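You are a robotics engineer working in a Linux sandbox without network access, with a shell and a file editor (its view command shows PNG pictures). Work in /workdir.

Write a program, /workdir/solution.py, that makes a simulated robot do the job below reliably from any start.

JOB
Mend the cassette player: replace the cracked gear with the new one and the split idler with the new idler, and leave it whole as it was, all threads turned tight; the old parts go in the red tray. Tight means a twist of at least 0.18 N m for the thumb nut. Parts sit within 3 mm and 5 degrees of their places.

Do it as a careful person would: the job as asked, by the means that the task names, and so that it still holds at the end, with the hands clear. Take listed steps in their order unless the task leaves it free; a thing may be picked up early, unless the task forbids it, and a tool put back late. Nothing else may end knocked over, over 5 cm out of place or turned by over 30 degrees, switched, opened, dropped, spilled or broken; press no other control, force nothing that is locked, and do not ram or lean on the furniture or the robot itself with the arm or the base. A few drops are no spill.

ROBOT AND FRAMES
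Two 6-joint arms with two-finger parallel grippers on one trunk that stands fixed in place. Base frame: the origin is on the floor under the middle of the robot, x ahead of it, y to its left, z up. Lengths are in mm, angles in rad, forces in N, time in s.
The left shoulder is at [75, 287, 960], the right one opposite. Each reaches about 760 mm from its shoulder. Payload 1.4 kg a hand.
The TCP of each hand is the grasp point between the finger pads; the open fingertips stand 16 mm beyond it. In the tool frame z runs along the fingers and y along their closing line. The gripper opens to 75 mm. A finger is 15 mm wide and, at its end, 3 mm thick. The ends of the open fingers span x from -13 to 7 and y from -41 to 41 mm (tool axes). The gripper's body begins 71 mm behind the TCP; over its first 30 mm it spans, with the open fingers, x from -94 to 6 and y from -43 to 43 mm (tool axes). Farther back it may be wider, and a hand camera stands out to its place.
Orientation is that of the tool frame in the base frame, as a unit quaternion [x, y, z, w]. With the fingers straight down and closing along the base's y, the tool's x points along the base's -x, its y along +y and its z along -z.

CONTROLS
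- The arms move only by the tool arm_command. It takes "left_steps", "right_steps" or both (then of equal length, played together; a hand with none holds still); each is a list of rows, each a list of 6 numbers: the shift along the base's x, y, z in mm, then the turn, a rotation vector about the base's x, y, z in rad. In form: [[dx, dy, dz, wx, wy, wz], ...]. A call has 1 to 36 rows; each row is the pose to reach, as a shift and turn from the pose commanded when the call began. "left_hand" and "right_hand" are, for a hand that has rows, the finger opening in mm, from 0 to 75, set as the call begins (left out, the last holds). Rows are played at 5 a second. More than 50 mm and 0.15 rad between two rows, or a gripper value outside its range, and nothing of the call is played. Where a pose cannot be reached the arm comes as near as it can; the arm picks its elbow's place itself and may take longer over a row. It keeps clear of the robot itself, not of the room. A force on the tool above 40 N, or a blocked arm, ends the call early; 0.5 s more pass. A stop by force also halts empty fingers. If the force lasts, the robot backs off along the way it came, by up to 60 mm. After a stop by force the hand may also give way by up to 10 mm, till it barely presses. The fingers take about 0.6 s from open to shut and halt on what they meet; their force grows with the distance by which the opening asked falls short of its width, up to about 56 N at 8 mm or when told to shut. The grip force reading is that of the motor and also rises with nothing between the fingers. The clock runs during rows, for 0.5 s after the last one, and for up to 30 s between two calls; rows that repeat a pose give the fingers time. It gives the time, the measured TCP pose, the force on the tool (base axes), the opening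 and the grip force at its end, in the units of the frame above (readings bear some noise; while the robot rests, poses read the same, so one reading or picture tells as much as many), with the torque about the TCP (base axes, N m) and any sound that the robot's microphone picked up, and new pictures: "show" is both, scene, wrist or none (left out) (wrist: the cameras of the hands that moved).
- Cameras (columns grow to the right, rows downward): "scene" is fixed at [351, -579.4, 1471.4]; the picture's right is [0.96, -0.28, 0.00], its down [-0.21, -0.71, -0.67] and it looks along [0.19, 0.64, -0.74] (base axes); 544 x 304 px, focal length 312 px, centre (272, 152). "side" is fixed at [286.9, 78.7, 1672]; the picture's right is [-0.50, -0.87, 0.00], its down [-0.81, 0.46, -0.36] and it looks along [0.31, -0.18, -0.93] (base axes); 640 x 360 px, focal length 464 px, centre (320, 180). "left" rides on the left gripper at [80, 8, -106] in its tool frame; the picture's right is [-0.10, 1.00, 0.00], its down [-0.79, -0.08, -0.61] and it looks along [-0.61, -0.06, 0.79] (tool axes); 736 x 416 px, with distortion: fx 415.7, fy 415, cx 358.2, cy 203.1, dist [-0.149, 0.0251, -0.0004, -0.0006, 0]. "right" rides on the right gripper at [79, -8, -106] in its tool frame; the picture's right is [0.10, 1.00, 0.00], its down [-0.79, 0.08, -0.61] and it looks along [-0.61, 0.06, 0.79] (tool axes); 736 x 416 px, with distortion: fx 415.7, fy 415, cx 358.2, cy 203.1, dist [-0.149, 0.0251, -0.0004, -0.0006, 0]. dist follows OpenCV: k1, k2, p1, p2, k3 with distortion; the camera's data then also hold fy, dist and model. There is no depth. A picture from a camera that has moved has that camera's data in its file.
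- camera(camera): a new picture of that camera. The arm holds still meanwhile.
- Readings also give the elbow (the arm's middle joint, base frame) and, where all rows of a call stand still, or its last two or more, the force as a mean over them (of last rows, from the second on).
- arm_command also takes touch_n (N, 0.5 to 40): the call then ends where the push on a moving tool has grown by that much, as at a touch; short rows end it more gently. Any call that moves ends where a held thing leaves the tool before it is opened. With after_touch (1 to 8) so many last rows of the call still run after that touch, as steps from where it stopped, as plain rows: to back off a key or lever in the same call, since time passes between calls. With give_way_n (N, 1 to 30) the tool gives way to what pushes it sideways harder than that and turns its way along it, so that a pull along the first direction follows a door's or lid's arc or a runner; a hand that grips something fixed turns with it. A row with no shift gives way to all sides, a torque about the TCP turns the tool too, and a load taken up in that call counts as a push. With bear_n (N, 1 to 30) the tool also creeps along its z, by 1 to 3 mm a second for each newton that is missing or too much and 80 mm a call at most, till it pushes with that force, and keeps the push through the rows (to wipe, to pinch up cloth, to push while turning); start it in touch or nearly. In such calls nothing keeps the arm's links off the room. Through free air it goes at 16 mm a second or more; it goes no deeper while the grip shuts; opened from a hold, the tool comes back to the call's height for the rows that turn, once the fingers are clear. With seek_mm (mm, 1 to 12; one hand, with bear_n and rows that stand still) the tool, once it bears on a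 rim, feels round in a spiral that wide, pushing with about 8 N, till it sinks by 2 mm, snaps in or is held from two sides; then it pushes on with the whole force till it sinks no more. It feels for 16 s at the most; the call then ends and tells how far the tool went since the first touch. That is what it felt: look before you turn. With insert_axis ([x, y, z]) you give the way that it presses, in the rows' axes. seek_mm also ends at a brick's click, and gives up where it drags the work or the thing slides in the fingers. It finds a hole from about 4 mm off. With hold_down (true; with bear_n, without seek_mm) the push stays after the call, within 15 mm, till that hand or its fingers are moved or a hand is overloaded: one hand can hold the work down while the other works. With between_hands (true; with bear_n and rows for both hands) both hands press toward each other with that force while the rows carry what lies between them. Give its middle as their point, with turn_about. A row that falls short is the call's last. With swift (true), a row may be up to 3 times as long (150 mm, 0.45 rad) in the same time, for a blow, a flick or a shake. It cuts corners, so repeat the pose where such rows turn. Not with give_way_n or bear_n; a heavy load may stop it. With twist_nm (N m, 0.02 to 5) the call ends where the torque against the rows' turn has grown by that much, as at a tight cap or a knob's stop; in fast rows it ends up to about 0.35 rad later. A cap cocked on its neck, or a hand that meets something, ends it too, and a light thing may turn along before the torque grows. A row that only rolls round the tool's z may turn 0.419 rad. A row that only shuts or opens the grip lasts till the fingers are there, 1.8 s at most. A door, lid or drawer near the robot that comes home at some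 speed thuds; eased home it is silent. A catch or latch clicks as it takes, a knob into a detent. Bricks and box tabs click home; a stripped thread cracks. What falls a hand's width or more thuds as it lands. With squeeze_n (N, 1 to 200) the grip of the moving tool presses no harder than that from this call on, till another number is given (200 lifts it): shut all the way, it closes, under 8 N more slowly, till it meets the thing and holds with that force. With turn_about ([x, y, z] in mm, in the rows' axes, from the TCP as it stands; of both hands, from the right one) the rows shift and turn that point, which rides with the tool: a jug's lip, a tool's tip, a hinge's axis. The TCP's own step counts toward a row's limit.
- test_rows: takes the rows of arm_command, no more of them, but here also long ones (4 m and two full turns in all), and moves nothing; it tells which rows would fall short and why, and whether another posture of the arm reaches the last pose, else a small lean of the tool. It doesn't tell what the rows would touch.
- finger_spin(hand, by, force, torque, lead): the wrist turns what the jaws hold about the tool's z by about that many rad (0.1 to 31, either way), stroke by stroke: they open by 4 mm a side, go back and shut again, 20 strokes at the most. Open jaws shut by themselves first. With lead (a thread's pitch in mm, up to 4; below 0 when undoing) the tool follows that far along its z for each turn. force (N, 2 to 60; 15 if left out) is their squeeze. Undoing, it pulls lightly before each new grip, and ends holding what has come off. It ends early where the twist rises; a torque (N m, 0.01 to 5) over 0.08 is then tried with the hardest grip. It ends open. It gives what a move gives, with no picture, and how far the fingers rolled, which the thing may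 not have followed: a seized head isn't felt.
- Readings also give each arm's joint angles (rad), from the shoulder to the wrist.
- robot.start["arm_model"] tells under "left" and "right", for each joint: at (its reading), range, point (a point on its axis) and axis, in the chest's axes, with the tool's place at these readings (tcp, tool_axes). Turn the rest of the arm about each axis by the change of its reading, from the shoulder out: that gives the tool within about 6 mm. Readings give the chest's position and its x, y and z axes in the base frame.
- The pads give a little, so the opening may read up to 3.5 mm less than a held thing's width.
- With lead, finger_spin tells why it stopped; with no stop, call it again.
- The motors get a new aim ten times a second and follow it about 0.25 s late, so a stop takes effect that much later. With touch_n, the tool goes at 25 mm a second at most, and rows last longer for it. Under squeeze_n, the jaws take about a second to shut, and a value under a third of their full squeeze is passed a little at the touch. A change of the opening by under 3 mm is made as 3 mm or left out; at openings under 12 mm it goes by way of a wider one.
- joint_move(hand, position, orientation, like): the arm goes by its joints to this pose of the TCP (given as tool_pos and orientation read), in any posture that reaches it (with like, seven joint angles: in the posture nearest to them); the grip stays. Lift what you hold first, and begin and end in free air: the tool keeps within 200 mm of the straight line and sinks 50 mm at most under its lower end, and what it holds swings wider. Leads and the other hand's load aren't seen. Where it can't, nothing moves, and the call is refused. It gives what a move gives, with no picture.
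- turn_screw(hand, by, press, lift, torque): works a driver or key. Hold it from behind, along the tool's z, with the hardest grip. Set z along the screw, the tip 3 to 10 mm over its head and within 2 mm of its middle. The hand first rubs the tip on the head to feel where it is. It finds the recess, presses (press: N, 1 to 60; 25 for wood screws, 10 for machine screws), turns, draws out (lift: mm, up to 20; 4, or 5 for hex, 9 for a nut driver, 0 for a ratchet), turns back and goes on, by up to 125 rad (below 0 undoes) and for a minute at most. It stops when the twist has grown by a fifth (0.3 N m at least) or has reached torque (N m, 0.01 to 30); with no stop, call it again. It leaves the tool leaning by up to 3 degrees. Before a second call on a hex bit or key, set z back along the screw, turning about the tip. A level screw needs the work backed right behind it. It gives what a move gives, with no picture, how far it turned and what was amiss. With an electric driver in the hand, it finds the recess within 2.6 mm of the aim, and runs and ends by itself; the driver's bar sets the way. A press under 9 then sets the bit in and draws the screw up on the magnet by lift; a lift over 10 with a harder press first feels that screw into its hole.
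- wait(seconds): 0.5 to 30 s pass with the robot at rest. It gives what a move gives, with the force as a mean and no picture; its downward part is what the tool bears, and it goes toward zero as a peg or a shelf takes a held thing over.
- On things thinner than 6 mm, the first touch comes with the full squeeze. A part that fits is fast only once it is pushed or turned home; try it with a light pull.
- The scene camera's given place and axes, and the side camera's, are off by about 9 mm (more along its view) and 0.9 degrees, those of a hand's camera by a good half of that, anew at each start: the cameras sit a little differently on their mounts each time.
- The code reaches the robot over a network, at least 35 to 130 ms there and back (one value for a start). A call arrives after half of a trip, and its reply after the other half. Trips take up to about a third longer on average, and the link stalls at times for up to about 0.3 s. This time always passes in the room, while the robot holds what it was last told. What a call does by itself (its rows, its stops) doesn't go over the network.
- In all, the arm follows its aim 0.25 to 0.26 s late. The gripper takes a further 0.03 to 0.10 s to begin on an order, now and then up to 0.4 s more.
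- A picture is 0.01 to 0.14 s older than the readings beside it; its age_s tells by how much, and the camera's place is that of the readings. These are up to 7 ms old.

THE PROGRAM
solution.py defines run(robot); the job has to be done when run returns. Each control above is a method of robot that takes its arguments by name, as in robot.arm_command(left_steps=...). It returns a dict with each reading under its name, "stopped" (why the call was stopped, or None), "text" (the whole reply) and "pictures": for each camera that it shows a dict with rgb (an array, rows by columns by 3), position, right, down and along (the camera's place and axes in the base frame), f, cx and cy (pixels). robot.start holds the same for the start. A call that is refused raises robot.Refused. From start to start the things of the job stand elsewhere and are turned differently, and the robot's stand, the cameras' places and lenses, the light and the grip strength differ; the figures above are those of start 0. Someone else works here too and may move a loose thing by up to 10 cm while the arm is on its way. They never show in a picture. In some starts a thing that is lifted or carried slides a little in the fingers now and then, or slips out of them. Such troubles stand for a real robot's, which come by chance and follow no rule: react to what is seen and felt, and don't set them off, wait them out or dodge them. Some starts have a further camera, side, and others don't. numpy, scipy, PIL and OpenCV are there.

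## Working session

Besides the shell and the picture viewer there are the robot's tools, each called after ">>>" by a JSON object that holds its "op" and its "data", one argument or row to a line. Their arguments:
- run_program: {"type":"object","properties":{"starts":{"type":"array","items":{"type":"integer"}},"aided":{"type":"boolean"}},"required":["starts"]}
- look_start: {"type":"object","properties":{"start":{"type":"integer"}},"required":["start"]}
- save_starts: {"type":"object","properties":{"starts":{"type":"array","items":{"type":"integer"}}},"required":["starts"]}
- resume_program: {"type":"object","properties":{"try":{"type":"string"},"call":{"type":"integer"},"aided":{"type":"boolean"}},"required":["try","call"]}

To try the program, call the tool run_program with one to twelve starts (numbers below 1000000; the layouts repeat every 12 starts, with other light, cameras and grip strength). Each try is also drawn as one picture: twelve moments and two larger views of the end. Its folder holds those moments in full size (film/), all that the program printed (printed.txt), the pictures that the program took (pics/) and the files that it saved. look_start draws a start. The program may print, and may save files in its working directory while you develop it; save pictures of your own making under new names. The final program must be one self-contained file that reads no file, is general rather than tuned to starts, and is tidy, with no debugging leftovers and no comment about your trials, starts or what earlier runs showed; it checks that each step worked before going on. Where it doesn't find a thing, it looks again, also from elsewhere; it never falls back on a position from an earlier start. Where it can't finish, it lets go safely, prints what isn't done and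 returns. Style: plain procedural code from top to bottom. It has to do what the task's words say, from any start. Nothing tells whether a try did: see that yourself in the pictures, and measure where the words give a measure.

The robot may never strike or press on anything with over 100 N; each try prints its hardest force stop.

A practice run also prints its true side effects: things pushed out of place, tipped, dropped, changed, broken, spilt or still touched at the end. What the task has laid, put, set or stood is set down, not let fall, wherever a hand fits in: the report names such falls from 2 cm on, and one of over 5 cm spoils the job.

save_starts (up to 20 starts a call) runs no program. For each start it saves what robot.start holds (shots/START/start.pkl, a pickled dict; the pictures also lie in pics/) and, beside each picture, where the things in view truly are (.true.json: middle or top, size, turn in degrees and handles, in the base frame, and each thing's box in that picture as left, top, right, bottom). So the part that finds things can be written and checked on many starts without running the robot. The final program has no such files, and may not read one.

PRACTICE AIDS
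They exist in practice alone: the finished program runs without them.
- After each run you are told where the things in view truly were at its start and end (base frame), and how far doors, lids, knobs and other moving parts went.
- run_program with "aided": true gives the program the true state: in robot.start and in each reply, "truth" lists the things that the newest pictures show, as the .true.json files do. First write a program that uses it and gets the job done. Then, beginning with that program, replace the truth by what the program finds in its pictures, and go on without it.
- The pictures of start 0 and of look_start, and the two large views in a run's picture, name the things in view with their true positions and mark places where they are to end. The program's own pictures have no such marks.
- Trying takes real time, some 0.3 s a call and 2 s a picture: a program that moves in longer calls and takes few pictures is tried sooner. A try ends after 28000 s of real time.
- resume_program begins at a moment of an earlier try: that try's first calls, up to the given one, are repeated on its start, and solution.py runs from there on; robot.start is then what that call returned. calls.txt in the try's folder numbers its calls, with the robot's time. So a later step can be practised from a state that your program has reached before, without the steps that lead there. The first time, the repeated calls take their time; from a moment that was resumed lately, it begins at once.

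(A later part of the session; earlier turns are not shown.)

```bash
cd /workdir && cat src/c_task.py
```

```text
def new_part(name, solids, size, grip, seat, pin, along=0.0, fitted=True):
    return SimpleNamespace(name=name, solids=solids, size=size, grip=grip, seat=frame(seat), pin=pin, along=along, threaded=name == 'thumb nut', up=0.0, fitted=fitted, place=None, wrong=[])

def face(x, r, z, tint, n=None):
    return drum(x, 0, r, z + .02, z + .02, tint, n=n)

def make_parts(job):
    nut = [drum(0, 0, 12.6, 4, 14, BRASS), face(0, 3.05, 14, DARK, 10)]
    job.nuts = [new_part('thumb nut', nut, 25, 6.5, (x, 0, 61), 71) for x in (65, -65)]
    job.bar = new_part('bridge bar', [slab(-78, 78, -11, 11, 0, 8, ANY)] + [face(x, r, 8, ANY) for x, r in ((-65, 3.7), (0, 3.1), (65, 3.7))], 22, 1.5, (0, 0, 53), 71, 14)
    job.reel = new_part('reel wheel', [drum(0, 0, 25.1, 11, 18.4, BLUE)], 50, 11, (0, 0, 33), 59)
    job.old = [new_part('cracked gear', [drum(0, 0, 20.9, 0, 9, BRASS)], 42, 1, (-24.1, -22, 33), 45.5),
               new_part('split idler', [drum(0, 0, 17.5, 0, 9, ANY), face(0, 11.6, 9, BRASS)], 35, 1, (20.5, 20.3, 33), 45.5)]
    job.new = [new_part('new gear', [drum(0, 0, 21.2, 0, 9), face(0, 21.2, 9, ANY), face(0, 2.3, 9.1, DARK, 16)], 42, 1, (-24.1, -22, 33), 45.5, fitted=False),
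               new_part('new idler', [drum(0, 0, 17.5, 0, 9, DARK), face(0, 11.6, 9, BRASS), face(0, 2.3, 9.1, DARK, 16)], 35, 1, (20.5, 20.3, 33), 45.5, fitted=False)]
    job.parts = job.nuts + [job.bar, job.reel] + job.old + job.new

def moved(solids, T):
    return [dict(s, xy=s['xy'] @ T[:2, :2].T + T[:2, 3], out=s['out'] @ T[:2, :2].T, z0=s['z0'] + T[2, 3], z1=s['z1'] + T[2, 3]) for s in solids]

def heading(T):
    return np.arctan2(T[1, 0], T[0, 0])

def spun(T, angle):
    return T @ frame(turn=[0, 0, angle])

def player_solids(job):
    return DECK + [s for p in job.parts if p.fitted for s in moved(p.solids, raised(p.seat, p.up))]

def pose_of(arm, part):
    return arm.player @ raised(part.seat, part.up) if part.fitted else part.place

def spine(part, T):
    return put(T, [[x, 0, part.solids[0]['z1']] for x in (np.linspace(-68, 68, 9) if part.along else [0])])

def lying(job, but):
    return [p for p in job.parts if p is not but and (p.fitted or p.place is not None)]

def see_player(arm, pic):
    hidden = np.zeros(pic['rgb'].shape[:2], np.uint8)
    for s in arm.part.solids if arm.part else []:
        paint(hidden, outline(pic, inv(arm.mount) @ arm.held, s), 1, 15)
    solids = player_solids(arm.job)
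    T, quality, _ = sight_player(arm, pic, arm.player, solids, 12, (4, 4, 3, .01, .01, .02), hidden > 0)
    if quality < .6:
        wide = sight_player(arm, pic, arm.player, solids, 40, (12, 12, 4, .02, .02, .06), hidden > 0)
        if wide[1] > quality + .03:
            T, quality, _ = wide
    log('   look %.2f' % quality, gap(arm.player, T) * DEG)  # dev
    if quality < .42:
        raise Missing(None)
    arm.player = T

def look(arm):
    pic = snap(arm)
    see_player(arm, pic)
    return pic

def fit_part(view, part, guess, spread, reach, coloured=True):
    pic, cam, mask = view
    solids = part.solids if coloured else [dict(s, tint=s['tint'] and ANY) for s in part.solids]
    T, quality, H, dbg = fit(pic, inv(cam) @ guess, lambda T: edges(pic, T, solids, mask), spread, reach, 3)
    DEV.last = pic, [dbg], '%s %.2f' % (part.name, quality)  # dev
    return cam @ T, quality

def best_fit(view, part, guess, spread, reaches, doubt):
    fits = []
    for reach in reaches:
        for coloured in (True, False):
            T, quality = fit_part(view, part, guess, spread, reach, coloured)
            fits.append((T, quality - doubt * (not coloured)))
            fits[-1] += (DEV.last,)  # dev
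    DEV.draw(*max(fits, key=lambda f: f[1])[2])  # dev
    log('   see %s' % part.name, ['%.2f' % f[1] for f in fits], gap(guess, max(fits, key=lambda f: f[1])[0]) * DEG)  # dev
    return max(fits, key=lambda f: f[1])[:2]

def view_of(arm, pic):
    return pic, eye(arm), finger_mask(pic, arm.mount, width(arm))

def see_part(arm, pic, part, guess, spread, reaches=(10, 30)):
    T, quality = best_fit(view_of(arm, pic), part, guess, spread, reaches, .15)
    if quality < .42:
        raise Missing(part.name)
    return T

def high(T):
    return raised(T, max(CLEAR - T[2, 3], 15))

def strain(arm, T):
    cost = 0
    for pose in (T, high(T)):
        q, miss = solve(arm, pose)
        cost += 3 * miss + 20 * max(0, .75 - q[2]) + 60 * max(0, abs(q[5]) - 1.8) + 30 * max(0, abs(q[3]) - 1.4) + .15 * q[5] ** 2
    return cost

def obstacles(arm, part):
    job = arm.job
    groups = [(put(arm.player, [[0, 0, 59], [-24.1, -22, 45], [20.5, 20.3, 45]]), 2), (put(arm.player, [[65, 0, 71], [-65, 0, 71]]), 6),
              (put(arm.player, [[-39, 46.8, 50]]), 14), (box_rim(arm.player, BODY, 30), 2), (at_height(job.clutter, TABLE + 80), 3)]
    groups += [(box_rim(t.pose, np.array(t.box) - 3 * np.sign(t.box), t.height), 4) for t in job.trays.values()]
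    groups += [(spine(p, pose_of(arm, p)), p.size / 2) for p in lying(job, part)]
    return np.vstack([np.c_[P, np.full(len(P), r)] for P, r in groups])

def crowding(T, opening, around):
    finger = np.array([[4, 1.5, 15, 2], [-4, 1.5, 15, 2], [-12, 2, 5, 2], [4, 2.5, 5, 3], [-20, 2, -4, 3], [3, 4, -4, 4], [-28, 3, -17, 4], [0, 6, -20, 6]]) + [0, opening / 2, 0, 0]
    hand = np.vstack([finger, finger * [1, -1, 1, 1], [[85, 0, -100, 25], [-60, 0, -100, 30]]])
    P = put(T, hand[:, :3])
    room = np.maximum(np.linalg.norm(P[:, None, :2] - around[:, :2], axis=2) - around[:, 3], P[:, None, 2] - around[:, 2] + 2) - hand[:, 3:]
    return max(0, 10 - room.min()) ** 2 / 8

def holding(part, pitch):
    return down([-part.along, 0, part.grip + 5.4 * np.sin(pitch)], 0, pitch) @ frame([0, 0, -16])

def best_spin(arm, part, place, hold, around):
    spins = (0, np.pi) if part.along else bearing(arm, place[:2, 3]) - heading(place) + np.arange(-1.8, 1.81, .15)
    return min(((strain(arm, spun(place, a) @ hold) + crowding(spun(place, a) @ hold, part.size + 12, around), a) for a in spins))

def rise(arm, pace=12):
    glide(arm, high(tool_pose(arm)), pace)

def relax(arm, upward=1.0):
    move = -lead(arm) + [0, 0, upward, 0, 0, 0]
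    n = int(np.linalg.norm(move[:3]) / 6) + 1
    play(arm, np.arange(1, n + 1)[:, None] / n * move)

def touch_down(arm, T, depth):
    """Step down over T until the hand stops following; False if it sinks depth below T without touching."""
    while (z := tool_pose(arm)[2, 3]) > T[2, 3] - depth:
        glide(arm, raised(blend(tool_pose(arm), raised(T, z - T[2, 3]), .5), -4), 2.1)
        if z - tool_pose(arm)[2, 3] < 1.2 and lead(arm)[2] < -5.5:
            return True
    return False

def grip(arm, part, squeeze):
    if abs(fingers(arm, 0, squeeze_n=squeeze) - part.size + 1) > 3:
        log('bad grip', part.name, where(arm))  # dev
        raise Missing(part.name)

def let_go(arm, part):
    relax(arm)
    arm.part = None
    fingers(arm, part.size + 12)

FLEX = 1.3
LYING = (6, 6, 1.5, .004, .004, .08)
FLAT = (4, 4, .1, .003, .003, .05)

def take(arm, part, goal, pitches=np.arange(0, .65, .1)):
    if arm.part is part:
        return
    use(arm)
    around = obstacles(arm, part)
    place = pose_of(arm, part)
    options = [(best_spin(arm, part, place, holding(part, p), around), best_spin(arm, part, goal, holding(part, p), around)[0] + 10 * p, p) for p in pitches]
    (cost, spin), _, pitch = min(options, key=lambda o: o[0][0] + o[1])
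    log('take', part.name, arm.side, 'pitch %.1f cost %.1f d %.0f yaw %.1f' % (pitch, cost, distance(arm, place[:2, 3]), (heading(place) + spin - bearing(arm, place[:2, 3]) + np.pi) % (2 * np.pi) - np.pi))  # dev
    hold, place = holding(part, pitch), spun(place, spin)
    travel(arm, high(place @ hold), part.size + 14)
    for hover in (40, 20):
        glide(arm, raised(place @ hold, hover), 15)
        if part.fitted:
            pic = look(arm)
            place = spun(pose_of(arm, part), spin)
            see_part(arm, pic, part, place, FLAT, [6])
        else:
            place = part.place = see_part(arm, snap(arm), part, place, LYING)
    settle(arm, raised(place @ hold, 14), 1.3)
    on_table = place[2, 3] < TABLE + 14
    if on_table:
        felt = touch_down(arm, raised(place @ hold, -part.grip), 10)
        floor = put(tool_pose(arm), FINGER[1:3] * [1, 0, 1])[:, 2].min() + FLEX
        log('   floor', felt, '%.1f %.1f' % (floor - place[2, 3], floor - TABLE), lead(arm)[:3])  # dev
        if not felt or floor > place[2, 3] + 7:
            raise Missing(part.name)
        place = raised(place, floor - place[2, 3])
        relax(arm, -3)
    if not on_table or part.grip > 3:
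        settle(arm, place @ hold, 1.3)
    grip(arm, part, 25)
    if part.fitted:
        pic = look(arm)
        place = spun(pose_of(arm, part), spin)
    else:
        pic = snap(arm)
    arm.held = inv(tool_pose(arm)) @ see_part(arm, pic, part, place, FLAT)
    log('   held', arm.held[:3, 3], where(arm))  # dev
    lift_off(arm, part)

def lift_off(arm, part):
    climb = 12 + (part.pin - part.seat[2, 3] - part.up) * part.fitted
    part.place = tool_pose(arm) @ arm.held
    arm.part, part.fitted, part.up = part, False, 0.0
    glide(arm, raised(tool_pose(arm), climb), 4)
    rise(arm)

def see_held(arm, pic, depth=.1):
    T, quality = best_fit(view_of(arm, pic), arm.part, tool_pose(arm) @ arm.held, (2, 2, depth, .02, .02, .03), (6, 16), 0)
    if quality > .45:
        arm.held = inv(tool_pose(arm)) @ T

def carry_over(arm, place):
    part = arm.part
    place = spun(place, best_spin(arm, part, place, inv(arm.held), obstacles(arm, part))[1])
    travel(arm, high(place @ inv(arm.held)))
    return place

def lay(arm, place):
    part = arm.part
    T = carry_over(arm, place) @ inv(arm.held)
    see_held(arm, snap(arm))
    glide(arm, raised(T, 14), 15)
    settle(arm, raised(T, 10), 2.5)
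    felt = touch_down(arm, T, 12)
    part.place = tool_pose(arm) @ arm.held
    part.place = frame(part.place[:3, 3], [0, 0, heading(part.place)])
    log('lay', part.name, felt, gap(place, part.place)[:3], lead(arm)[:3], part.place[:3, 3])  # dev
    let_go(arm, part)
    rise(arm)

def thread_on(arm, depth):
    """Bring the held part down over its pin until it has slid on by depth."""
    part = arm.part
    seat = inv(arm.player) @ carry_over(arm, arm.player @ part.seat)
    holes = [[-65, 0, 0], [65, 0, 0]] if part.along else [[0, 0, 0]]
    def aim(above, aside=(0, 0)):
        return arm.player @ frame([*aside, part.pin + above - seat[2, 3]]) @ seat @ inv(arm.held)
    def offset():
        return put(inv(arm.player) @ tool_pose(arm) @ arm.held, holes) - put(raised(seat, part.pin - seat[2, 3]), holes)
    glide(arm, aim(22), 12)
    see_held(arm, look(arm))
    glide(arm, aim(6), 6)
    for attempt in range(14):
        see_held(arm, look(arm))
        aside = .55 * np.sqrt(attempt) * np.array([np.cos(2.4 * attempt), np.sin(2.4 * attempt)]) * (attempt > 1)
        settle(arm, aim(3, aside), .5, 8, put(arm.held, holes))
        log('   hover', attempt, offset().ravel(), aside, lead(arm)[:3])  # dev
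        stuck = touch_down(arm, aim(0, aside), depth)
        log('   down ', stuck, offset().ravel(), lead(arm)[:3])  # dev
        if not stuck:
            return aim(seat[2, 3] - part.pin)
        if abs(offset()[:, 2].mean()) < 3:
            arm.held = inv(tool_pose(arm)) @ raised(tool_pose(arm) @ arm.held, -offset()[:, 2].mean())
        see_held(arm, look(arm))
        log('   missed', offset().ravel())  # dev
        relax(arm)
        glide(arm, aim(4), 3)
    raise Trouble('the %s would not go on' % part.name)

def fit_on(arm):
    part = arm.part
    T = thread_on(arm, 6)
    touch_down(arm, raised(tool_pose(arm), T[2, 3] - tool_pose(arm)[2, 3]), 6)
    log('   seated', (inv(arm.player @ part.seat) @ tool_pose(arm) @ arm.held)[:3, 3], lead(arm)[:3])  # dev
    let_go(arm, part)
    glide(arm, raised(tool_pose(arm), 28), 6)
    part.fitted = True
    see_part(arm, look(arm), part, arm.player @ part.seat, (.2, .2, 5, .02, .02, .003))
    rise(arm)

STROKE = 3.0

def swing(arm, nut, by, lift=0.0):
    centre, T = pose_of(arm, nut)[:3, 3], tool_pose(arm)
    sweep(arm, [frame(centre + [0, 0, lift * s], [0, 0, by * s]) @ frame(-centre) @ T for s in np.linspace(0, 1, int(abs(by) / .125) + 2)])

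def on_nut(arm, nut, turn):
    centre = pose_of(arm, nut)[:3, 3]
    return frame(centre, [0, 0, bearing(arm, centre) + turn]) @ holding(nut, 0)

def reach_nut(arm, nut, turn):
    use(arm)
    travel(arm, high(on_nut(arm, nut, turn)), 42)
    glide(arm, raised(on_nut(arm, nut, turn), 30), 15)
    look(arm)
    settle(arm, raised(on_nut(arm, nut, turn), 13), 2)

def unscrew(arm, nut):
    reach_nut(arm, nut, -STROKE / 2)
    for stroke in range(24):
        look(arm)
        settle(arm, on_nut(arm, nut, -STROKE / 2), 1.3)
        grip(arm, nut, 30)
        start = tool_pose(arm)
        arm.held = inv(start) @ pose_of(arm, nut)
        swing(arm, nut, STROKE, 8)
        if tool_pose(arm)[2, 3] - start[2, 3] > 2.5:
            play(arm, np.array([[0, 0, 3, 0, 0, 0], [0, 0, 6, 0, 0, 0.]]))
        log('   undo', stroke, 'rise %.1f' % (tool_pose(arm)[2, 3] - start[2, 3]), where(arm))  # dev
        if tool_pose(arm)[2, 3] - start[2, 3] > 6:
            return lift_off(arm, nut)
        nut.up = min(6, nut.up + STROKE / (2 * np.pi))
        relax(arm)
        fingers(arm, 42)
        swing(arm, nut, -STROKE)
    raise Trouble('a thumb nut would not come off')

def screw_on(arm):
    nut = arm.part
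    T = thread_on(arm, 2.5)
    touch_down(arm, tool_pose(arm), 6)
    log('   nut on', (inv(arm.player @ nut.seat) @ tool_pose(arm) @ arm.held)[:3, 3], lead(arm)[:3])  # dev
    nut.fitted, nut.up = True, 6.0
    turn = (heading(tool_pose(arm)) - bearing(arm, T[:2, 3])) % (2 * np.pi) - np.pi
    swing(arm, nut, -STROKE / 2 - turn)
    log('   first', turn, (inv(arm.player @ nut.seat) @ tool_pose(arm) @ arm.held)[:3, 3], where(arm))  # dev
    for stroke in range(16):
        relax(arm)
        arm.part = None
        fingers(arm, 42)
        swing(arm, nut, STROKE)
        pic = look(arm)
        T = see_part(arm, pic, nut, pose_of(arm, nut), (.3, .3, 3, .003, .003, .003))
        settle(arm, on_nut(arm, nut, STROKE / 2), 1.3)
        grip(arm, nut, 12)
        start = tool_pose(arm)
        swing(arm, nut, -STROKE, -.5)
        log('   do up', stroke, 'up %.1f seen %.1f sink %.1f' % (nut.up, (inv(arm.player @ nut.seat) @ T)[2, 3], tool_pose(arm)[2, 3] - start[2, 3]), arm.job.reply[arm.side + '_ft_torque'][2], where(arm), truth_of(arm.job, None, ('thumb nut',)))  # dev
        nut.up = max(0, nut.up - STROKE / (2 * np.pi))
    relax(arm)
    fingers(arm, 42)
    rise(arm)
```

```bash
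cd /workdir && cat src/d_map.py src/e_find.py src/dev.py src/f_job.py
```

```text
import warnings
BODY = (-160, 90, -88, 70)

def box_distance(T, box, P):
    xy = put(inv(T), at_height(np.reshape(P, (-1, np.shape(P)[-1]))[:, :2], TABLE))[:, :2]
    d = np.maximum(np.array(box)[::2] - xy, xy - np.array(box)[1::2])
    return np.linalg.norm(np.maximum(d, 0), axis=1) + np.minimum(d.max(1), 0)

def box_rim(T, box, z=0.0):
    return put(T, at_height(slab(*box, 0, 0, n=(32, 24))['xy'], z))

def mosaic(views, centre, half, slant=9.0):
    layers = []
    for pic, cam, mask in views:
        rgb, seen, P = top_view(pic, cam, np.array(centre, float), half, 3.0, mask)
        seen &= np.linalg.norm(P[..., :2] - cam[:2, 3], axis=2) < slant * (cam[2, 3] - centre[2])
        layers.append(np.ma.array(rgb, mask=np.repeat(~seen[..., None], 3, 2)))
    return np.ma.median(np.ma.stack(layers), 0).filled(0), P

def patches(mask, P):
    mask = cv2.morphologyEx(mask.astype(np.uint8), cv2.MORPH_OPEN, np.ones((3, 3), np.uint8))
    count, labels = cv2.connectedComponents(mask)
    return sorted((P[labels == k][:, :2] for k in range(1, count)), key=len, reverse=True)

def rectangle(points):
    centre, sides, angle = cv2.minAreaRect(points.astype(np.float32))
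    return frame([*centre, TABLE], [0, 0, np.radians(angle + 90 * (sides[1] > sides[0]))]), np.sort(sides)[::-1]

def colour_of(rgb, name):
    r, g, b = np.moveaxis(rgb / (rgb.sum(-1, keepdims=True) + 30), -1, 0)
    return {'red': (r - g > .17) & (g - b < .06), 'blue': (b - r > .11) & (b - g > .06), 'green': (g - r > .07) & (g - b > .01)}[name]

TRAYS = {'red': (160, 130, 25), 'blue': (240, 170, 12)}

def spot_tray(views, name, centre, half):
    length, breadth, height = TRAYS[name]
    rgb, P = mosaic(views, [*centre[:2], TABLE + height], half, 1.0)
    for points in patches(colour_of(rgb, name), P)[:3]:
        T, sides = rectangle(points)
        if np.abs(sides - [length, breadth]).max() < 28:
            return SimpleNamespace(pose=T, box=(-length / 2, length / 2, -breadth / 2, breadth / 2), height=height, sides=sides)

def map_table(job):
    middle, half = (450, 0, TABLE), (360, 600)
    job.trays = {name: spot_tray(job.views, name, middle, half) for name in TRAYS}
    rgb, P = mosaic(job.views, middle, half)
    green = colour_of(rgb, 'green')
    mat = rectangle(patches(green, P)[0])[0]
    turn = (heading(mat) + np.pi / 4) % (np.pi / 2) - np.pi / 4
    job.mat = mat[:2, 3]
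    inward = np.array([np.cos(turn), np.sin(turn)])
    job.edge = inward, np.percentile(patches(green, P)[0] @ inward, .3)
    h = hues(rgb)
    plain = (np.abs(h[..., :2]).max(-1) < .11) & (rgb.sum(-1) > np.median(rgb[green].sum(-1)))
    clutter = np.vstack([p for p in patches(~green & ~plain, P) if len(p) > 60])[::3]
    known = np.min([box_distance(job.player, BODY, clutter) - 50] + [box_distance(t.pose, t.box, clutter) - 35 for t in job.trays.values()], 0)
    job.clutter = clutter[(known > 0) & (clutter @ inward > job.edge[1] + 5)]
    return rgb, P

def elbow_room(job, P):
    P = np.asarray(P)[:, :2]
    near = cKDTree(np.vstack([job.clutter, [[1e4, 0]]])).query(P)[0]
    return np.min([near] + [box_distance(t.pose, t.box, P) for t in job.trays.values()], 0)

def inland(job, P):
    return np.asarray(P)[:, :2] @ job.edge[0] - job.edge[1]

from scipy.spatial import cKDTree

def blend(A, B, share):
    move = gap(A, B) * share
    return frame(A[:3, 3] + move[:3], move[3:]) @ frame(-A[:3, 3]) @ A

def work_place(job):
    start = job.player
    def farthest(T):
        P = put(T, [[65, 0, 0], [0, 0, 0], [-65, 0, 0]])
        return max(*distance(job.right, P[:2]), min(distance(arm, P[2]) for arm in job.arms))
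    if farthest(start) < 476:
        return start
    options = [frame([dx, dy, 0]) @ start @ frame(turn=[0, 0, a]) for dx in range(-220, 30, 10) for dy in range(-150, 60, 10) for a in np.arange(-.9, .91, .1)]
    def cost(T):
        move = gap(start, T)
        return 6 * max(0, farthest(T) - 466) + np.linalg.norm(move[:2]) + 110 * abs(move[5])
    least = min(15, elbow_room(job, box_rim(start, BODY)).min() - 2)
    for T in sorted(options, key=cost):
        if inland(job, box_rim(T, (-160, 90, -70, 70))).min() > -10 and all(elbow_room(job, box_rim(blend(start, T, s), BODY)).min() > m for s, m in ((1, 15), (.6, least), (.3, least))):
            return T
    return start

def edge_field(rgb, seen):
    smooth = cv2.GaussianBlur(np.log(rgb + 25), (0, 0), 1.0)
    slope = np.gradient(smooth, axis=1) + 1j * np.gradient(smooth, axis=0)
    return (slope ** 2).sum(2) / ((np.abs(slope) ** 2).sum(2) + .003) * seen

def candidates(view, part, centre, half, count):
    pic, cam, mask = view
    grain, top = 1.5, part.solids[0]['z1']
    rgb, seen, P = top_view(pic, cam, np.array(centre) + [0, 0, top], (half, half), grain, mask)
    field, found = edge_field(rgb, seen), []
    for yaw in np.arange(0, np.pi, .05) if part.along else [0]:
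        rims = moved([s for s in part.solids if np.ptp(s['xy']) > 10], frame(turn=[0, 0, yaw]))
        cell = np.round(np.vstack([s['xy'] for s in rims]) / grain).astype(int)
        normal = np.vstack([s['out'] for s in rims]) @ [1, 1j]
        reach = np.abs(cell).max()
        kernel = np.zeros((2 * reach + 1,) * 2, complex)
        np.add.at(kernel, (cell[:, 1] + reach, cell[:, 0] + reach), normal ** 2 / len(normal))
        score = sum(cv2.filter2D(f(field).astype(np.float32), -1, f(kernel), borderType=cv2.BORDER_CONSTANT) for f in (np.real, np.imag))
        for _ in range(count):
            _, best, _, at = cv2.minMaxLoc(score)
            found.append((best, frame([*P[at[1], at[0], :2], centre[2]], [0, 0, yaw])))
            cv2.circle(score, at, 8, -1, -1)
    return sorted(found, key=lambda f: -f[0])[:count]

import pickle, time
np.set_printoptions(precision=1, suppress=True, linewidth=190)
DEG = np.array([1, 1, 1, 57.3, 57.3, 57.3])
DEV = SimpleNamespace(draw=lambda *a: None, job=None)
def log(*a):
    if DEV.job is None:
        return print(*a)
    with open('log.txt', 'a') as f:
        print('%4.0f #%d' % (DEV.job.reply['t'], DEV.job.n), *a, file=f)
def dev_job(robot):
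    job = SimpleNamespace(robot=robot, reply=robot.start, player=None, n=0, kept=[], views=[])
    def keep(arm, pic):
        job.kept.append(dict(side=arm.side, n=job.n, pic={k: (cv2.imencode('.png', v)[1] if k == 'rgb' else v) for k, v in pic.items()}, tool=tool_pose(arm), mount=arm.mount, width=width(arm), player=arm.player, t=job.reply['t'], truth=job.reply.get('truth'), held=arm.held, part=arm.part and arm.part.name, parts=[(p.name, p.fitted, p.up, p.place) for p in job.parts]))
    def draw(pic, dbg, label):
        job.n += 1
        im = show(pic, dbg, 1)
        cv2.putText(im, '%s t=%.0f' % (label, job.reply['t']), (200, 400), 0, .6, (0, 255, 255), 1)
        cv2.imwrite('d%03d.jpg' % job.n, im)
    job.keep, job.draw = keep, draw
    DEV.draw, DEV.job = draw, job
    return job
def dev_save(job, name='state.pkl'):
    pickle.dump(dict(player=job.player, arms={a.side: dict(fix=a.fix, mount=a.mount, player=a.player) for a in job.arms}, views=job.views), open(name, 'wb'))
    pickle.dump(job.kept, open('kept.pkl', 'wb'))
def where(arm, P=None):
    P = arm.player if P is None else P
    T = inv(P) @ tool_pose(arm)
    tip = put(T, [0, 0, 16])
    r = arm.job.reply
    return 't%.1f tip %s z-axis %s yaw %.0f q %s w %.1f F %s M %s lead %s' % (r['t'], tip, np.degrees(T[:2, 2]), np.degrees(np.arctan2(-T[1, 0], -T[0, 0])), np.round(joints(arm), 2).tolist(), width(arm), r[arm.side + '_contact_force'], r[arm.side + '_ft_torque'], lead(arm) * [1, 1, 1, 57.3, 57.3, 57.3])
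def said(job):
    r = job.reply
    return ' | '.join(l for l in r['text'].split('\n') if not l.startswith(('left_', 'right_', 'chest', 't:', 'left joints', 'right joints'))) + ' || ' + str(r['stopped'])
def truth_of(job, P, names=('thumb nut', 'bridge bar', 'reel wheel', 'cassette player')):
    return [(t['name'], t['centre'], t['yaw'], t['tilt']) for t in job.reply.get('truth') or [] if t['name'] in names]

class Counting:
    def __init__(self, robot):
        self.robot, self.start, self.calls = robot, robot.start, 0
    def arm_command(self, **k):
        self.calls += 1
        return self.robot.arm_command(**k)

def checkpoint(job, k):
    log('=== step', k, 'call', job.robot.calls)
    job.step = k
    skip = {n: job.__dict__.pop(n) for n in ('robot', 'keep', 'draw', 'kept')}
    views = job.views
    job.views, job.calls = [], skip['robot'].calls
    pickle.dump(job, open('ck%d.pkl' % k, 'wb'))
    job.views = views
    job.__dict__.update(skip)

def start_job(robot):
    job = dev_job(Counting(robot))
    if robot.start['t'] > 1:
        old = pickle.load(open(open('/workdir/resume.txt').read().strip(), 'rb'))
        job.__dict__.update({k: v for k, v in old.__dict__.items() if k != 'reply'})
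        job.robot.calls = old.calls
        for arm in job.arms:
            arm.job = job
        fresh = SimpleNamespace()
        make_parts(fresh)
        for p, q in zip(job.parts, fresh.parts):
            p.__dict__.update({k: v for k, v in q.__dict__.items() if k not in ('up', 'fitted', 'place')})
        return job
    job.step = 0
    job.left, job.right = job.arms = [new_arm(job, s) for s in ('left', 'right')]
    make_parts(job)
    return job

def free_spot(job, part, arms, tray=None):
    x, y = np.meshgrid(np.arange(220, 700, 6.), np.arange(-600, 600, 6.))
    P = np.c_[x.ravel(), y.ravel()]
    P = P[np.max([distance(arm, P) for arm in arms], 0) < 640]
    far = np.array([distance(arm, P) for arm in arms])
    effort = (np.maximum(0, far - 430) ** 2 / 200 + np.maximum(0, 300 - far) / 2).sum(0) + .05 * np.linalg.norm(P - job.player[:2, 3], axis=1)
    others = [(spine(p, p.place)[:, :2], p.size / 2) for p in lying(job, part) if not p.fitted]
    best = []
    for yaw in np.arange(0, np.pi, np.pi / 8) if part.along else [0]:
        room = np.full(len(P), 1e3)
        for end in spine(part, frame(turn=[0, 0, yaw]))[::2, :2]:
            Q = P + end
            limits = [-box_distance(tray.pose, tray.box, Q) - 8] if tray else [elbow_room(job, Q), box_distance(job.player, BODY, Q), inland(job, Q) + 5, 450 - np.linalg.norm(Q - job.mat, axis=1)]
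            limits += [cKDTree(points).query(Q)[0] - r for points, r in others]
            room = np.minimum(room, np.min(limits, 0) - part.size / 2)
        cost = effort + np.maximum(0, 35 - room) ** 2 / 15 + 30 * np.maximum(0, 7 - room)
        best.append((cost.min(), yaw, P[cost.argmin()], room[cost.argmin()]))
    cost, yaw, xy, room = min(best, key=lambda b: b[0])
    log('spot', part.name, xy, 'yaw %.1f room %.0f cost %.0f' % (yaw, room, cost), [int(distance(a, xy)) for a in arms])  # dev
    return frame([*xy, TABLE + (4 if tray else 0)], [0, 0, yaw])

def support(job, xy):
    if box_distance(job.player, (-160, 90, -70, 70), xy)[0] < 0:
        return TABLE + PLATE
    if box_distance(job.player, BODY, xy)[0] < 0:
        return TABLE + 26
    return TABLE + 4 * any(box_distance(t.pose, t.box, xy)[0] < 0 for t in job.trays.values())

def pick_out(job, views, part, centre, half):
    known = np.array([(job.player @ p.seat if p.fitted else p.place)[:2, 3] for p in lying(job, part) if not p.along] + part.wrong + [[1e4, 0]])
    found = []
    for view in views:
        for level in (TABLE + 2, TABLE + PLATE - 1):
            for score, T in candidates(view, part, [*centre[:2], level], half, 5):
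                floor = support(job, T[:2, 3])
                if score > .3 and abs(floor - level) < 10 and np.linalg.norm(known - T[:2, 3], axis=1).min() > 15:
                    found.append(fit_part(view, part, raised(T, floor - level), (4, 4, 2, .004, .004, .05), 6))
    T, quality = max(found, key=lambda f: f[1], default=(None, 0))
    DEV.draw(*DEV.last)  # dev
    log('pick out', part.name, '%.2f' % quality, None if T is None else T[:3, 3])  # dev
    return T if quality > .58 else None

def nearest_arm(job, T):
    return min(job.arms, key=lambda arm: distance(arm, T[:2, 3]))

def sits(arm, pic, part):
    """Tell whether the part sits on its pin or stud, and note how far up."""
    seat = arm.player @ part.seat
    T, quality = best_fit(view_of(arm, pic), part, raised(seat, 3 * part.threaded), (.4, .4, 4, .01, .01, .01), (6, 12), .15)
    up = T[2, 3] - seat[2, 3]
    part.fitted = quality > .55 and -3 < up < (9 if part.threaded else 3) and np.linalg.norm(T[:2, 3] - seat[:2, 3]) < 2
    part.up = np.clip(up, 0, 6) * part.threaded * part.fitted
    return part.fitted

def search(job, part, centre):
    part.fitted, part.place = False, None
    for shift in ((0, 0), (-110, 0), (110, 0), (0, 200), (0, -200)):
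        target = np.array([*(centre[:2] + shift), TABLE])
        arm = nearest_arm(job, frame(target))
        use(arm)
        for turn in (0, .9, -.9):
            travel(arm, lookout(arm, target, turn, -.1, 340), 0)
            part.place = pick_out(job, [view_of(arm, snap(arm))], part, target, 180)
            if part.place is not None:
                return
    raise Trouble('the %s was not found' % part.name)

def find_again(job, part, lost):
    arm = next(arm for arm in job.arms if arm.out)
    log('LOST', lost.args, where(arm))  # dev
    centre = pose_of(arm, part)[:3, 3] if part else None
    if arm.part and width(arm) < arm.part.size - 6:
        centre, arm.part = tool_pose(arm)[:3, 3], None
    relax(arm)
    if not arm.part:
        fingers(arm, max(arm.opening, width(arm) + 12, 30))
    rise(arm)
    if lost.args[0] is None:
        place_player(job, find_player(arm, player_solids(job))[0])
        return
    seat = job.player @ part.seat
    free = not any(p.fitted and p is not part and np.allclose(p.seat, part.seat) for p in job.parts)
    part.fitted = False
    if free and np.linalg.norm(centre[:2] - seat[:2, 3]) < 30:
        travel(arm, lookout(arm, seat[:3, 3], 0, 0, 190), 60)
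        if sits(arm, look(arm), part):
            return
    search(job, part, centre)

def place_player(job, T):
    job.player = level(T)
    for arm in job.arms:
        arm.player = job.player

def persist(job, step, part):
    for _ in range(6):
        try:
            return step(job, part)
        except Missing as lost:
            find_again(job, part, lost)
    raise Trouble('the %s kept getting away' % part.name)

def fetch(arm, part, goal, upright=False):
    job = arm.job
    if not part.fitted and arm.part is not part and distance(arm, part.place[:2, 3]) > (490 if upright else 545):
        helper = nearest_arm(job, part.place)
        spot = free_spot(job, part, [helper, arm])
        take(helper, part, spot)
        lay(helper, spot)
    take(arm, part, goal, *[[0]] * upright)

def park(job, part):
    arm = nearest_arm(job, job.player @ part.seat) if part.threaded else job.right
    spot = free_spot(job, part, [arm])
    if part.threaded and part.fitted:
        unscrew(arm, part)
    else:
        fetch(arm, part, spot)
    lay(arm, spot)

def scrap(job, part):
    spot = free_spot(job, part, [job.right], job.trays['red'])
    fetch(job.right, part, spot)
    lay(job.right, spot)

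def mount(job, part):
    goal = job.player @ part.seat
    arm = job.right
    if part.threaded:
        arm = nearest_arm(job, goal)
    elif max(distance(job.left, T[:2, 3]) for T in (goal, part.place)) < 530 and nearest_arm(job, part.place) is job.left:
        arm = job.left
    fetch(arm, part, goal, part.threaded)
    if part.threaded:
        screw_on(arm)
    else:
        fit_on(arm)

def apart(A, B):
    move = gap(A, B)
    return np.linalg.norm(move[:2]) + 150 * abs(move[5])

def shift_player(job, target):
    def hold(yaw, pitch):
        return down([-33, 0, 50], yaw, pitch) @ frame([0, 0, -16])
    def cost(arm, yaw, pitch):
        return sum(reach_cost(arm, raised(blend(job.player, target, s) @ hold(yaw, pitch), up)) for s in (0, .5, 1) for up in (0, 50)) + 8 * abs(pitch)
    if apart(job.player, target) < 10:
        return
    arm, yaw, pitch = min(((a, y, p) for a in job.arms for y in (0, np.pi) for p in np.arange(-.1, .45, .1)), key=lambda o: cost(*o))
    log('shift', arm.side, yaw, pitch, cost(arm, yaw, pitch), gap(job.player, target) * DEG)  # dev
    G = hold(yaw, pitch)
    use(arm)
    travel(arm, high(arm.player @ G), 40)
    glide(arm, raised(arm.player @ G, 38), 15)
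    look(arm)
    settle(arm, raised(arm.player @ G, 28), 1.5)
    glide(arm, raised(arm.player @ G, 8), 8)
    look(arm)
    settle(arm, arm.player @ G, 1.5)
    grip(arm, job.bar, 45)
    held = inv(tool_pose(arm)) @ arm.player
    play(arm, np.linspace(0, 1, 7)[1:, None] * [0, 0, 24, 0, 0, 0])
    for _ in range(12):
        pic = snap(arm)
        arm.player = tool_pose(arm) @ held
        see_player(arm, pic)
        here, held = level(arm.player), inv(tool_pose(arm)) @ arm.player
        log('  drag', gap(arm.player, target) * DEG, 'lead', lead(arm) * DEG)  # dev
        if apart(here, target) < 8:
            break
        move = gap(here, target)
        share = 1 / max(1, np.linalg.norm(move[:2]) / 45, abs(move[5]) / .25)
        sweep(arm, [blend(here, target, share * s) @ inv(here) @ tool_pose(arm) for s in np.linspace(0, 1, 9)])
    relax(arm)
    fingers(arm, 40)
    rise(arm)
    look(arm)
    place_player(job, arm.player)

def prepare(job, _):
    for arm in job.arms:
        log('mount %.2f' % find_mount(arm, job.robot.start['pictures'][arm.side]))
    survey(job.right)
    survey(job.left)
    map_table(job)
    for part in job.new:
        part.place = pick_out(job, job.views[-4:], part, job.trays['blue'].pose[:3, 3], 180)
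    job.start = job.player
    shift_player(job, work_place(job))

def finish(job, _):
    shift_player(job, job.start)
    for arm in job.arms:
        home(arm)

def run(robot):
    job = start_job(robot)
    steps = [(prepare, None)] + [(park, p) for p in job.nuts + [job.bar, job.reel]]
    steps += [(scrap, job.old[0]), (mount, job.new[0]), (scrap, job.old[1]), (mount, job.new[1])]
    steps += [(mount, p) for p in [job.reel, job.bar] + job.nuts] + [(finish, None)]
    try:
        for k, (step, part) in enumerate(steps):
            if k >= job.step:
                checkpoint(job, k)
                persist(job, step, part)
    finally:
        dev_save(job)
```

```bash
cd /workdir && grep -v "   look\|   see " runs/021_start10/log.txt | cut -c1-260 | head -75; ls runs/021_start10 | head -30
```

```text
 922 #107 === step 10 call 572
 922 #107 take bridge bar right pitch 0.0 cost 0.0 d 416 yaw 0.0
 927 #108 LOST ('bridge bar',) t926.9 tip [311.5  -2.8  42.9] z-axis [-0.3  0.4] yaw 75 q [-0.39, 0.83, 1.37, 0.93, 1.51, 0.01] w 35.8 F [-0.2, -0.1, -0.1] M [0.0, 0.02, -0.01] lead [-0.4  1.6 -5.3 -0.3  0.4 -0. ]
 933 #109 pick out bridge bar 0.67 [ 389.1 -510.7  733.9]
 933 #109 take bridge bar right pitch 0.0 cost 0.0 d 423 yaw 0.3
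 946 #111    floor True 0.6 0.6 [ -1.7   2.2 -10.8]
 950 #112    held [-12.9  -0.   15.5] t949.7 tip [391.5 -27.4  -0.9] z-axis [-0.1  0.1] yaw 77 q [-0.57, 0.94, 1.36, 0.84, 1.52, -0.21] w 21.6 F [1.7, -1.3, 1.5] M [0.02, 0.02, 0.04] lead [ 0.1  0.5 -3.7 -0.1  0.  -0.1]
 953 #112 RESET stopped in row 5 (right hand): the held thing left the tool; the commanded pose is now the measured one || stopped in row 5 (right hand): the held thing left the tool; the commanded pose is now the measured one
 953 #112 LOST ('bridge bar',) t953.0 tip [390.1 -29.4  53.6] z-axis [-0.2 -0.3] yaw 77 q [-0.57, 0.84, 1.3, 1.0, 1.52, -0.2] w 0.0 F [-2.8, 3.1, -1.0] M [-0.01, -0.06, 0.06] lead [0. 0. 0. 0. 0. 0.]
 958 #113 pick out bridge bar 0.72 [ 385.5 -501.4  739.3]
 958 #113 take bridge bar right pitch 0.0 cost 0.0 d 415 yaw 0.1
 972 #115    floor True 0.2 0.6 [ 2.   0.8 -8.1]
 975 #116    held [-14.2  -0.   15.3] t975.2 tip [383.1 -32.1  -0.9] z-axis [-0.3 -0.5] yaw 68 q [-0.57, 0.93, 1.39, 0.83, 1.52, -0.06] w 21.4 F [-3.3, 1.7, 1.4] M [-0.03, -0.08, 0.0] lead [ 0.5  1.1 -3.8  0.   0.   0. ]
 990 #120    hover 0 [-0.1  0.   1.4 -0.1 -0.2  1.3] [0. 0.] [ 1.6 -1.2  5. ]
 994 #120    down  False [ 0.1  0.9 -7.6  0.1  1.3 -7.6] [-0.4 -0.  -2. ]
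 998 #120    seated [-0.4  1.3 -0.5] [-0.9 -0.9 -7.1]
1003 #122 === step 11 call 641
1003 #122 take thumb nut right pitch 0.0 cost 0.0 d 331 yaw -0.0
1018 #124    floor True -0.2 -0.1 [-0.4  0.3 -6.4]
1024 #125    held [ 0.7  0.1 22.7] t1024.0 tip [135.6 -59.6   5.9] z-axis [-0.   1.1] yaw 101 q [0.08, 0.68, 1.82, 0.63, 1.5, 0.03] w 24.3 F [0.7, 1.6, 0.2] M [0.0, 0.02, 0.04] lead [ 0.7  0.4  2.  -0.1 -0.1 -0.1]
1034 #129    hover 0 [0.4 0.3 4.8] [0. 0.] [-0.6 -0.1 -2.6]
1036 #129    down  False [-0.4 -0.5 -2.6] [-0.1 -0.2 -3.3]
1038 #129    nut on [-0.6 -0.1  5.2] [-0.6 -0.3 -9.1]
1040 #129    first -0.1425675418604393 [0.3 0.7 4.7] t1040.3 tip [66.   0.9 72.4] z-axis [0.1 0.7] yaw 23 q [0.12, 0.68, 1.52, 0.93, 1.5, 1.42] w 24.3 F [2.3, -0.7, 3.4] M [-0.05, -0.11, 0.05] lead [-0.9  0.3 -8.6  0.   0.2 -0.7]
1057 #131    do up 0 up 6.0 seen 5.6 sink 0.6 0.07 t1057.1 tip [65.2  1.8 73.9] z-axis [0.4 0.2] yaw 24 q [0.12, 0.68, 1.51, 0.94, 1.51, 1.42] w 24.3 F [7.1, 0.4, 0.0] M [-0.01, 0.07, 0.07] lead [-0.9  1.4  0.8  0.5  0.2 -0.7] [('thumb nut', [394.0, -323.0, 74
1075 #133    do up 1 up 5.5 seen 5.1 sink 0.0 0.1 t1074.7 tip [64.7  1.4 74.5] z-axis [-0.1 -0. ] yaw 23 q [0.12, 0.68, 1.51, 0.94, 1.5, 1.42] w 24.5 F [5.1, 1.0, 1.0] M [0.01, 0.07, 0.1] lead [ 0.4 -0.1 -1.6  0.2  0.  -0.3] [('thumb nut', [394.0, -323.0, 747.
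1092 #135    do up 2 up 5.0 seen 4.7 sink -0.1 0.07 t1092.1 tip [65.8  1.7 73.4] z-axis [ 0.2 -0.4] yaw 23 q [0.12, 0.69, 1.5, 0.96, 1.51, 1.42] w 24.3 F [4.7, 1.6, 0.0] M [-0.03, -0.02, 0.07] lead [ 0.9  0.7  0.8  0.1 -0.2 -0.4] [('thumb nut', [394.0, -323.0,
1111 #137    do up 3 up 4.6 seen 4.2 sink -0.5 0.08 t1111.2 tip [66.3  1.4 71.5] z-axis [0.2 0.6] yaw 23 q [0.12, 0.68, 1.53, 0.92, 1.51, 1.42] w 24.5 F [-4.6, -0.5, 0.7] M [-0.02, -0.17, 0.08] lead [-0.2  0.5 -1.3  0.3  0.2 -0.6] [('thumb nut', [394.0, -323.0
1129 #139    do up 4 up 4.1 seen 3.8 sink 0.3 0.1 t1129.4 tip [65.6  1.7 72. ] z-axis [ 0.1 -0. ] yaw 23 q [0.12, 0.69, 1.51, 0.94, 1.51, 1.42] w 24.4 F [10.1, 0.0, 0.0] M [0.04, 0.14, 0.1] lead [ 0.2 -0.9  0.9  0.3  0.3 -0.4] [('thumb nut', [394.0, -323.0, 74
1146 #141    do up 5 up 3.6 seen 3.2 sink 0.4 0.07 t1146.0 tip [67.   1.1 71.1] z-axis [ 0.4 -0.4] yaw 23 q [0.12, 0.69, 1.5, 0.95, 1.51, 1.41] w 24.8 F [-6.3, -0.2, 0.1] M [-0.03, -0.16, 0.07] lead [ 0.5 -0.9  1.8  0.2 -0.1 -0.6] [('thumb nut', [394.0, -323.0
1166 #143    do up 6 up 3.1 seen 2.8 sink -0.1 0.14 t1165.9 tip [66.7  1.1 68.9] z-axis [0.2 0.6] yaw 23 q [0.12, 0.68, 1.54, 0.91, 1.51, 1.43] w 24.3 F [-4.0, -0.7, -0.5] M [0.05, -0.13, 0.14] lead [-0.7  1.  -0.   0.4  0.1 -0.3] [('thumb nut', [394.0, -323.0
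1184 #145    do up 7 up 2.7 seen 2.4 sink -0.2 0.1 t1183.7 tip [65.3  1.4 70.6] z-axis [-0.  -0.2] yaw 23 q [0.12, 0.69, 1.51, 0.93, 1.5, 1.42] w 24.3 F [3.9, 0.2, 0.0] M [0.02, -0.11, 0.1] lead [-0.1  0.7  1.6  0.3 -0.1 -0.4] [('thumb nut', [394.0, -323.0, 74
1204 #147    do up 8 up 2.2 seen 1.9 sink -0.4 0.07 t1203.6 tip [65.3  1.3 68.5] z-axis [-0.1  0.5] yaw 23 q [0.12, 0.68, 1.53, 0.91, 1.5, 1.42] w 24.8 F [3.8, 0.7, 1.2] M [-0.03, -0.08, 0.07] lead [ 0.1  1.3 -1.2  0.4  0.  -0.7] [('thumb nut', [394.0, -323.0,
1220 #149    do up 9 up 1.7 seen 1.4 sink 0.1 0.06 t1220.4 tip [65.3  1.8 71.1] z-axis [ 0.2 -0.4] yaw 24 q [0.12, 0.69, 1.5, 0.94, 1.51, 1.41] w 24.3 F [2.2, 0.1, -0.2] M [0.01, -0.11, 0.06] lead [-0.2 -0.8 -0.4  0.3 -0.3 -0.9] [('thumb nut', [394.0, -323.0, 
1238 #151    do up 10 up 1.2 seen 0.9 sink 0.3 0.09 t1237.9 tip [65.5  1.8 70. ] z-axis [-0.1  0. ] yaw 23 q [0.12, 0.69, 1.52, 0.93, 1.5, 1.42] w 24.8 F [9.5, 1.2, -0.1] M [0.03, 0.13, 0.09] lead [ 0.5 -0.6 -0.9  0.  -0.1 -0.7] [('thumb nut', [394.0, -323.0, 
1256 #153    do up 11 up 0.7 seen 0.5 sink 0.3 0.12 t1255.8 tip [64.4  1.2 70.4] z-axis [ 0.6 -0.2] yaw 23 q [0.12, 0.69, 1.51, 0.94, 1.51, 1.42] w 24.5 F [9.1, 0.1, 0.5] M [0.05, 0.14, 0.12] lead [ 0.6 -0.8  0.   0.6  0.1 -0.5] [('thumb nut', [394.0, -323.0, 
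1275 #155    do up 12 up 0.3 seen 0.1 sink -0.2 0.2 t1274.8 tip [63.6  0.7 65.6] z-axis [0.3 0.8] yaw 24 q [0.13, 0.68, 1.54, 0.9, 1.51, 1.42] w 24.6 F [0.6, -1.4, 0.0] M [-0.07, -0.02, 0.2] lead [-0.3 -0.5 -0.2  0.7  0.4 -0.9] [('thumb nut', [394.0, -323.0, 7
1291 #157    do up 13 up 0.0 seen -0.1 sink 0.9 0.18 t1291.4 tip [63.1  0.8 68. ] z-axis [0.2 0.4] yaw 24 q [0.13, 0.68, 1.53, 0.92, 1.51, 1.42] w 24.8 F [10.8, 1.2, 0.2] M [-0.01, 0.13, 0.18] lead [ 0.2 -1.8  0.5  0.2  0.4 -1. ] [('thumb nut', [394.0, -323.0,
1308 #159 RESET stopped in row 15 (right hand): the held thing left the tool; the commanded pose is now the measured one || stopped in row 15 (right hand): the held thing left the tool; the commanded pose is now the measured one
1308 #159    do up 14 up 0.0 seen -0.2 sink 1.2 -0.01 t1307.8 tip [59.2 24.6 70.3] z-axis [-0.9  5.3] yaw 99 q [0.21, 0.83, 1.25, 0.97, 1.52, 0.2] w 0.0 F [-0.5, 0.5, -0.2] M [0.01, -0.12, -0.01] lead [0. 0. 0. 0. 0. 0.] [('thumb nut', [394.0, -323.0, 747.0], 
1323 #161 RESET stops so far: 1 | stopped in row 2 (right hand): the arm was blocked (hand on something outside); the commanded pose is now the measured one || stopped in row 2 (right hand): the arm was blocked (hand on something outside); the commanded pose i
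1326 #161 bad grip thumb nut t1326.1 tip [ 71.2 -30.7  71.9] z-axis [ 2.3 -5.6] yaw -166 q [0.33, 0.68, 1.53, 1.04, 1.5, -1.33] w 0.9 F [-2.6, -0.2, -1.0] M [0.01, 0.0, -0.01] lead [-23.1  -5.3   5.5  -1.3   5.2  -0.9]
1326 #161 LOST ('thumb nut',) t1326.1 tip [ 71.2 -30.7  71.9] z-axis [ 2.3 -5.6] yaw -166 q [0.33, 0.68, 1.53, 1.04, 1.5, -1.33] w 0.9 F [-2.6, -0.2, -1.0] M [0.01, 0.0, -0.01] lead [-23.1  -5.3   5.5  -1.3   5.2  -0.9]
1334 #163 take thumb nut right pitch 0.0 cost 0.9 d 409 yaw -0.2
1345 #169    held [-0.5 -0.  19.5] t1345.4 tip [64.7 -0.7 64.5] z-axis [-0.1 -0.2] yaw 100 q [0.21, 0.84, 1.26, 1.04, 1.5, 0.18] w 24.3 F [-1.6, -0.7, 0.5] M [0.04, -0.01, 0.0] lead [-24.2  -3.9   7.1   5.1   1.   -1. ]
1351 #169 RESET stops so far: 1 | stopped in row 4 (right hand): the held thing left the tool; the commanded pose is now the measured one || stopped in row 4 (right hand): the held thing left the tool; the commanded pose is now the measured one
1351 #169 LOST ('thumb nut',) t1351.0 tip [ 71.4  -7.4 122.6] z-axis [ 0. -0.] yaw 127 q [0.24, 0.74, 1.21, 1.2, 1.5, -0.26] w 0.0 F [0.0, 0.0, -0.1] M [0.02, -0.03, 0.05] lead [0. 0. 0. 0. 0. 0.]
1356 #171 take thumb nut right pitch 0.0 cost 0.9 d 410 yaw -0.2
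1366 #177    held [ 0.3  0.1 22. ] t1365.8 tip [64.7 -0.  66.9] z-axis [ 0.1 -0.1] yaw 100 q [0.21, 0.84, 1.25, 1.05, 1.5, 0.18] w 24.1 F [2.7, 0.0, 1.2] M [-0.03, 0.08, 0.05] lead [ 0.6 -0.7 -1.9 -0.   0.   0.1]
1371 #177 RESET stops so far: 1 | stopped in row 1 (right hand): the held thing left the tool; the commanded pose is now the measured one || stopped in row 1 (right hand): the held thing left the tool; the commanded pose is now the measured one
1371 #177 LOST ('thumb nut',) t1370.7 tip [ 70.1   1.7 131.1] z-axis [0.2 1.7] yaw 100 q [0.2, 0.75, 1.14, 1.22, 1.51, 0.16] w 1.6 F [8.6, 2.8, 1.1] M [-0.05, 0.01, 0.03] lead [0. 0. 0. 0. 0. 0.]
1375 #179 take thumb nut right pitch 0.0 cost 0.9 d 410 yaw -0.2
1386 #185    held [ 0.9 -0.  21.9] t1386.0 tip [64.5  0.7 66.9] z-axis [-0.1 -0. ] yaw 99 q [0.2, 0.85, 1.25, 1.05, 1.5, 0.18] w 24.1 F [0.2, -0.7, 0.6] M [0.01, 0.05, 0.0] lead [-0.9 -2.4 -2.5 -0.3 -0.2  0. ]
1391 #185 RESET stops so far: 1 | stopped in row 1 (right hand): the held thing left the tool; the commanded pose is now the measured one || stopped in row 1 (right hand): the held thing left the tool; the commanded pose is now the measured one
1391 #185 LOST ('thumb nut',) t1391.2 tip [ 72.6  -1.9 133.3] z-axis [0.6 1. ] yaw 99 q [0.19, 0.75, 1.14, 1.24, 1.52, 0.17] w 0.0 F [-0.2, 0.1, 0.1] M [0.01, -0.02, 0.01] lead [0. 0. 0. 0. 0. 0.]
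1396 #187 take thumb nut right pitch 0.0 cost 0.9 d 412 yaw -0.2
1407 #193    held [ 0.7 -0.  21.1] t1407.3 tip [64.5  0.5 66.1] z-axis [-0.3 -0. ] yaw 98 q [0.19, 0.85, 1.24, 1.05, 1.5, 0.17] w 24.2 F [-0.1, 0.2, 0.4] M [0.08, 0.01, -0.01] lead [-0.3 -1.2 -2.1 -0.3  0.1  0. ]
1413 #193 RESET stops so far: 1 | stopped in row 4 (right hand): the held thing left the tool; the commanded pose is now the measured one || stopped in row 4 (right hand): the held thing left the tool; the commanded pose is now the measured one
1413 #193 LOST ('thumb nut',) t1412.8 tip [ 73.   -4.2 122.8] z-axis [-0.3  0.4] yaw 123 q [0.22, 0.75, 1.18, 1.2, 1.5, -0.23] w 0.0 F [2.7, 1.1, 0.7] M [0.0, 0.01, -0.05] lead [0. 0. 0. 0. 0. 0.]
1417 #195 take thumb nut right pitch 0.0 cost 0.9 d 413 yaw -0.2
1429 #201    held [-0.4  0.  22.4] t1429.2 tip [64.7 -0.6 67.4] z-axis [-0.  -0.4] yaw 97 q [0.19, 0.86, 1.22, 1.07, 1.5, 0.17] w 24.1 F [-2.8, -1.0, 1.1] M [0.04, -0.04, 0.03] lead [ 0.8 -0.1 -0.1 -0.3 -0.3  0.3]
1434 #201 RESET stops so far: 1 | stopped in row 1 (right hand): the held thing left the tool; the commanded pose is now the measured one || stopped in row 1 (right hand): the held thing left the tool; the commanded pose is now the measured one
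1434 #201 LOST ('thumb nut',) t1434.2 tip [ 69.3   0.2 130.2] z-axis [-0.   1.1] yaw 97 q [0.18, 0.78, 1.12, 1.23, 1.51, 0.17] w 0.0 F [0.8, 0.3, 0.1] M [-0.02, -0.01, 0.01] lead [0. 0. 0. 0. 0. 0.]
calls.txt
ck10.pkl
ck11.pkl
d108.jpg
d109.jpg
d110.jpg
d111.jpg
d112.jpg
d113.jpg
d114.jpg
d115.jpg
d116.jpg
d117.jpg
d118.jpg
d119.jpg
d120.jpg
d121.jpg
d122.jpg
d123.jpg
d124.jpg
d125.jpg
d126.jpg
d127.jpg
d128.jpg
d129.jpg
d130.jpg
d131.jpg
d132.jpg
d133.jpg
d134.jpg
```

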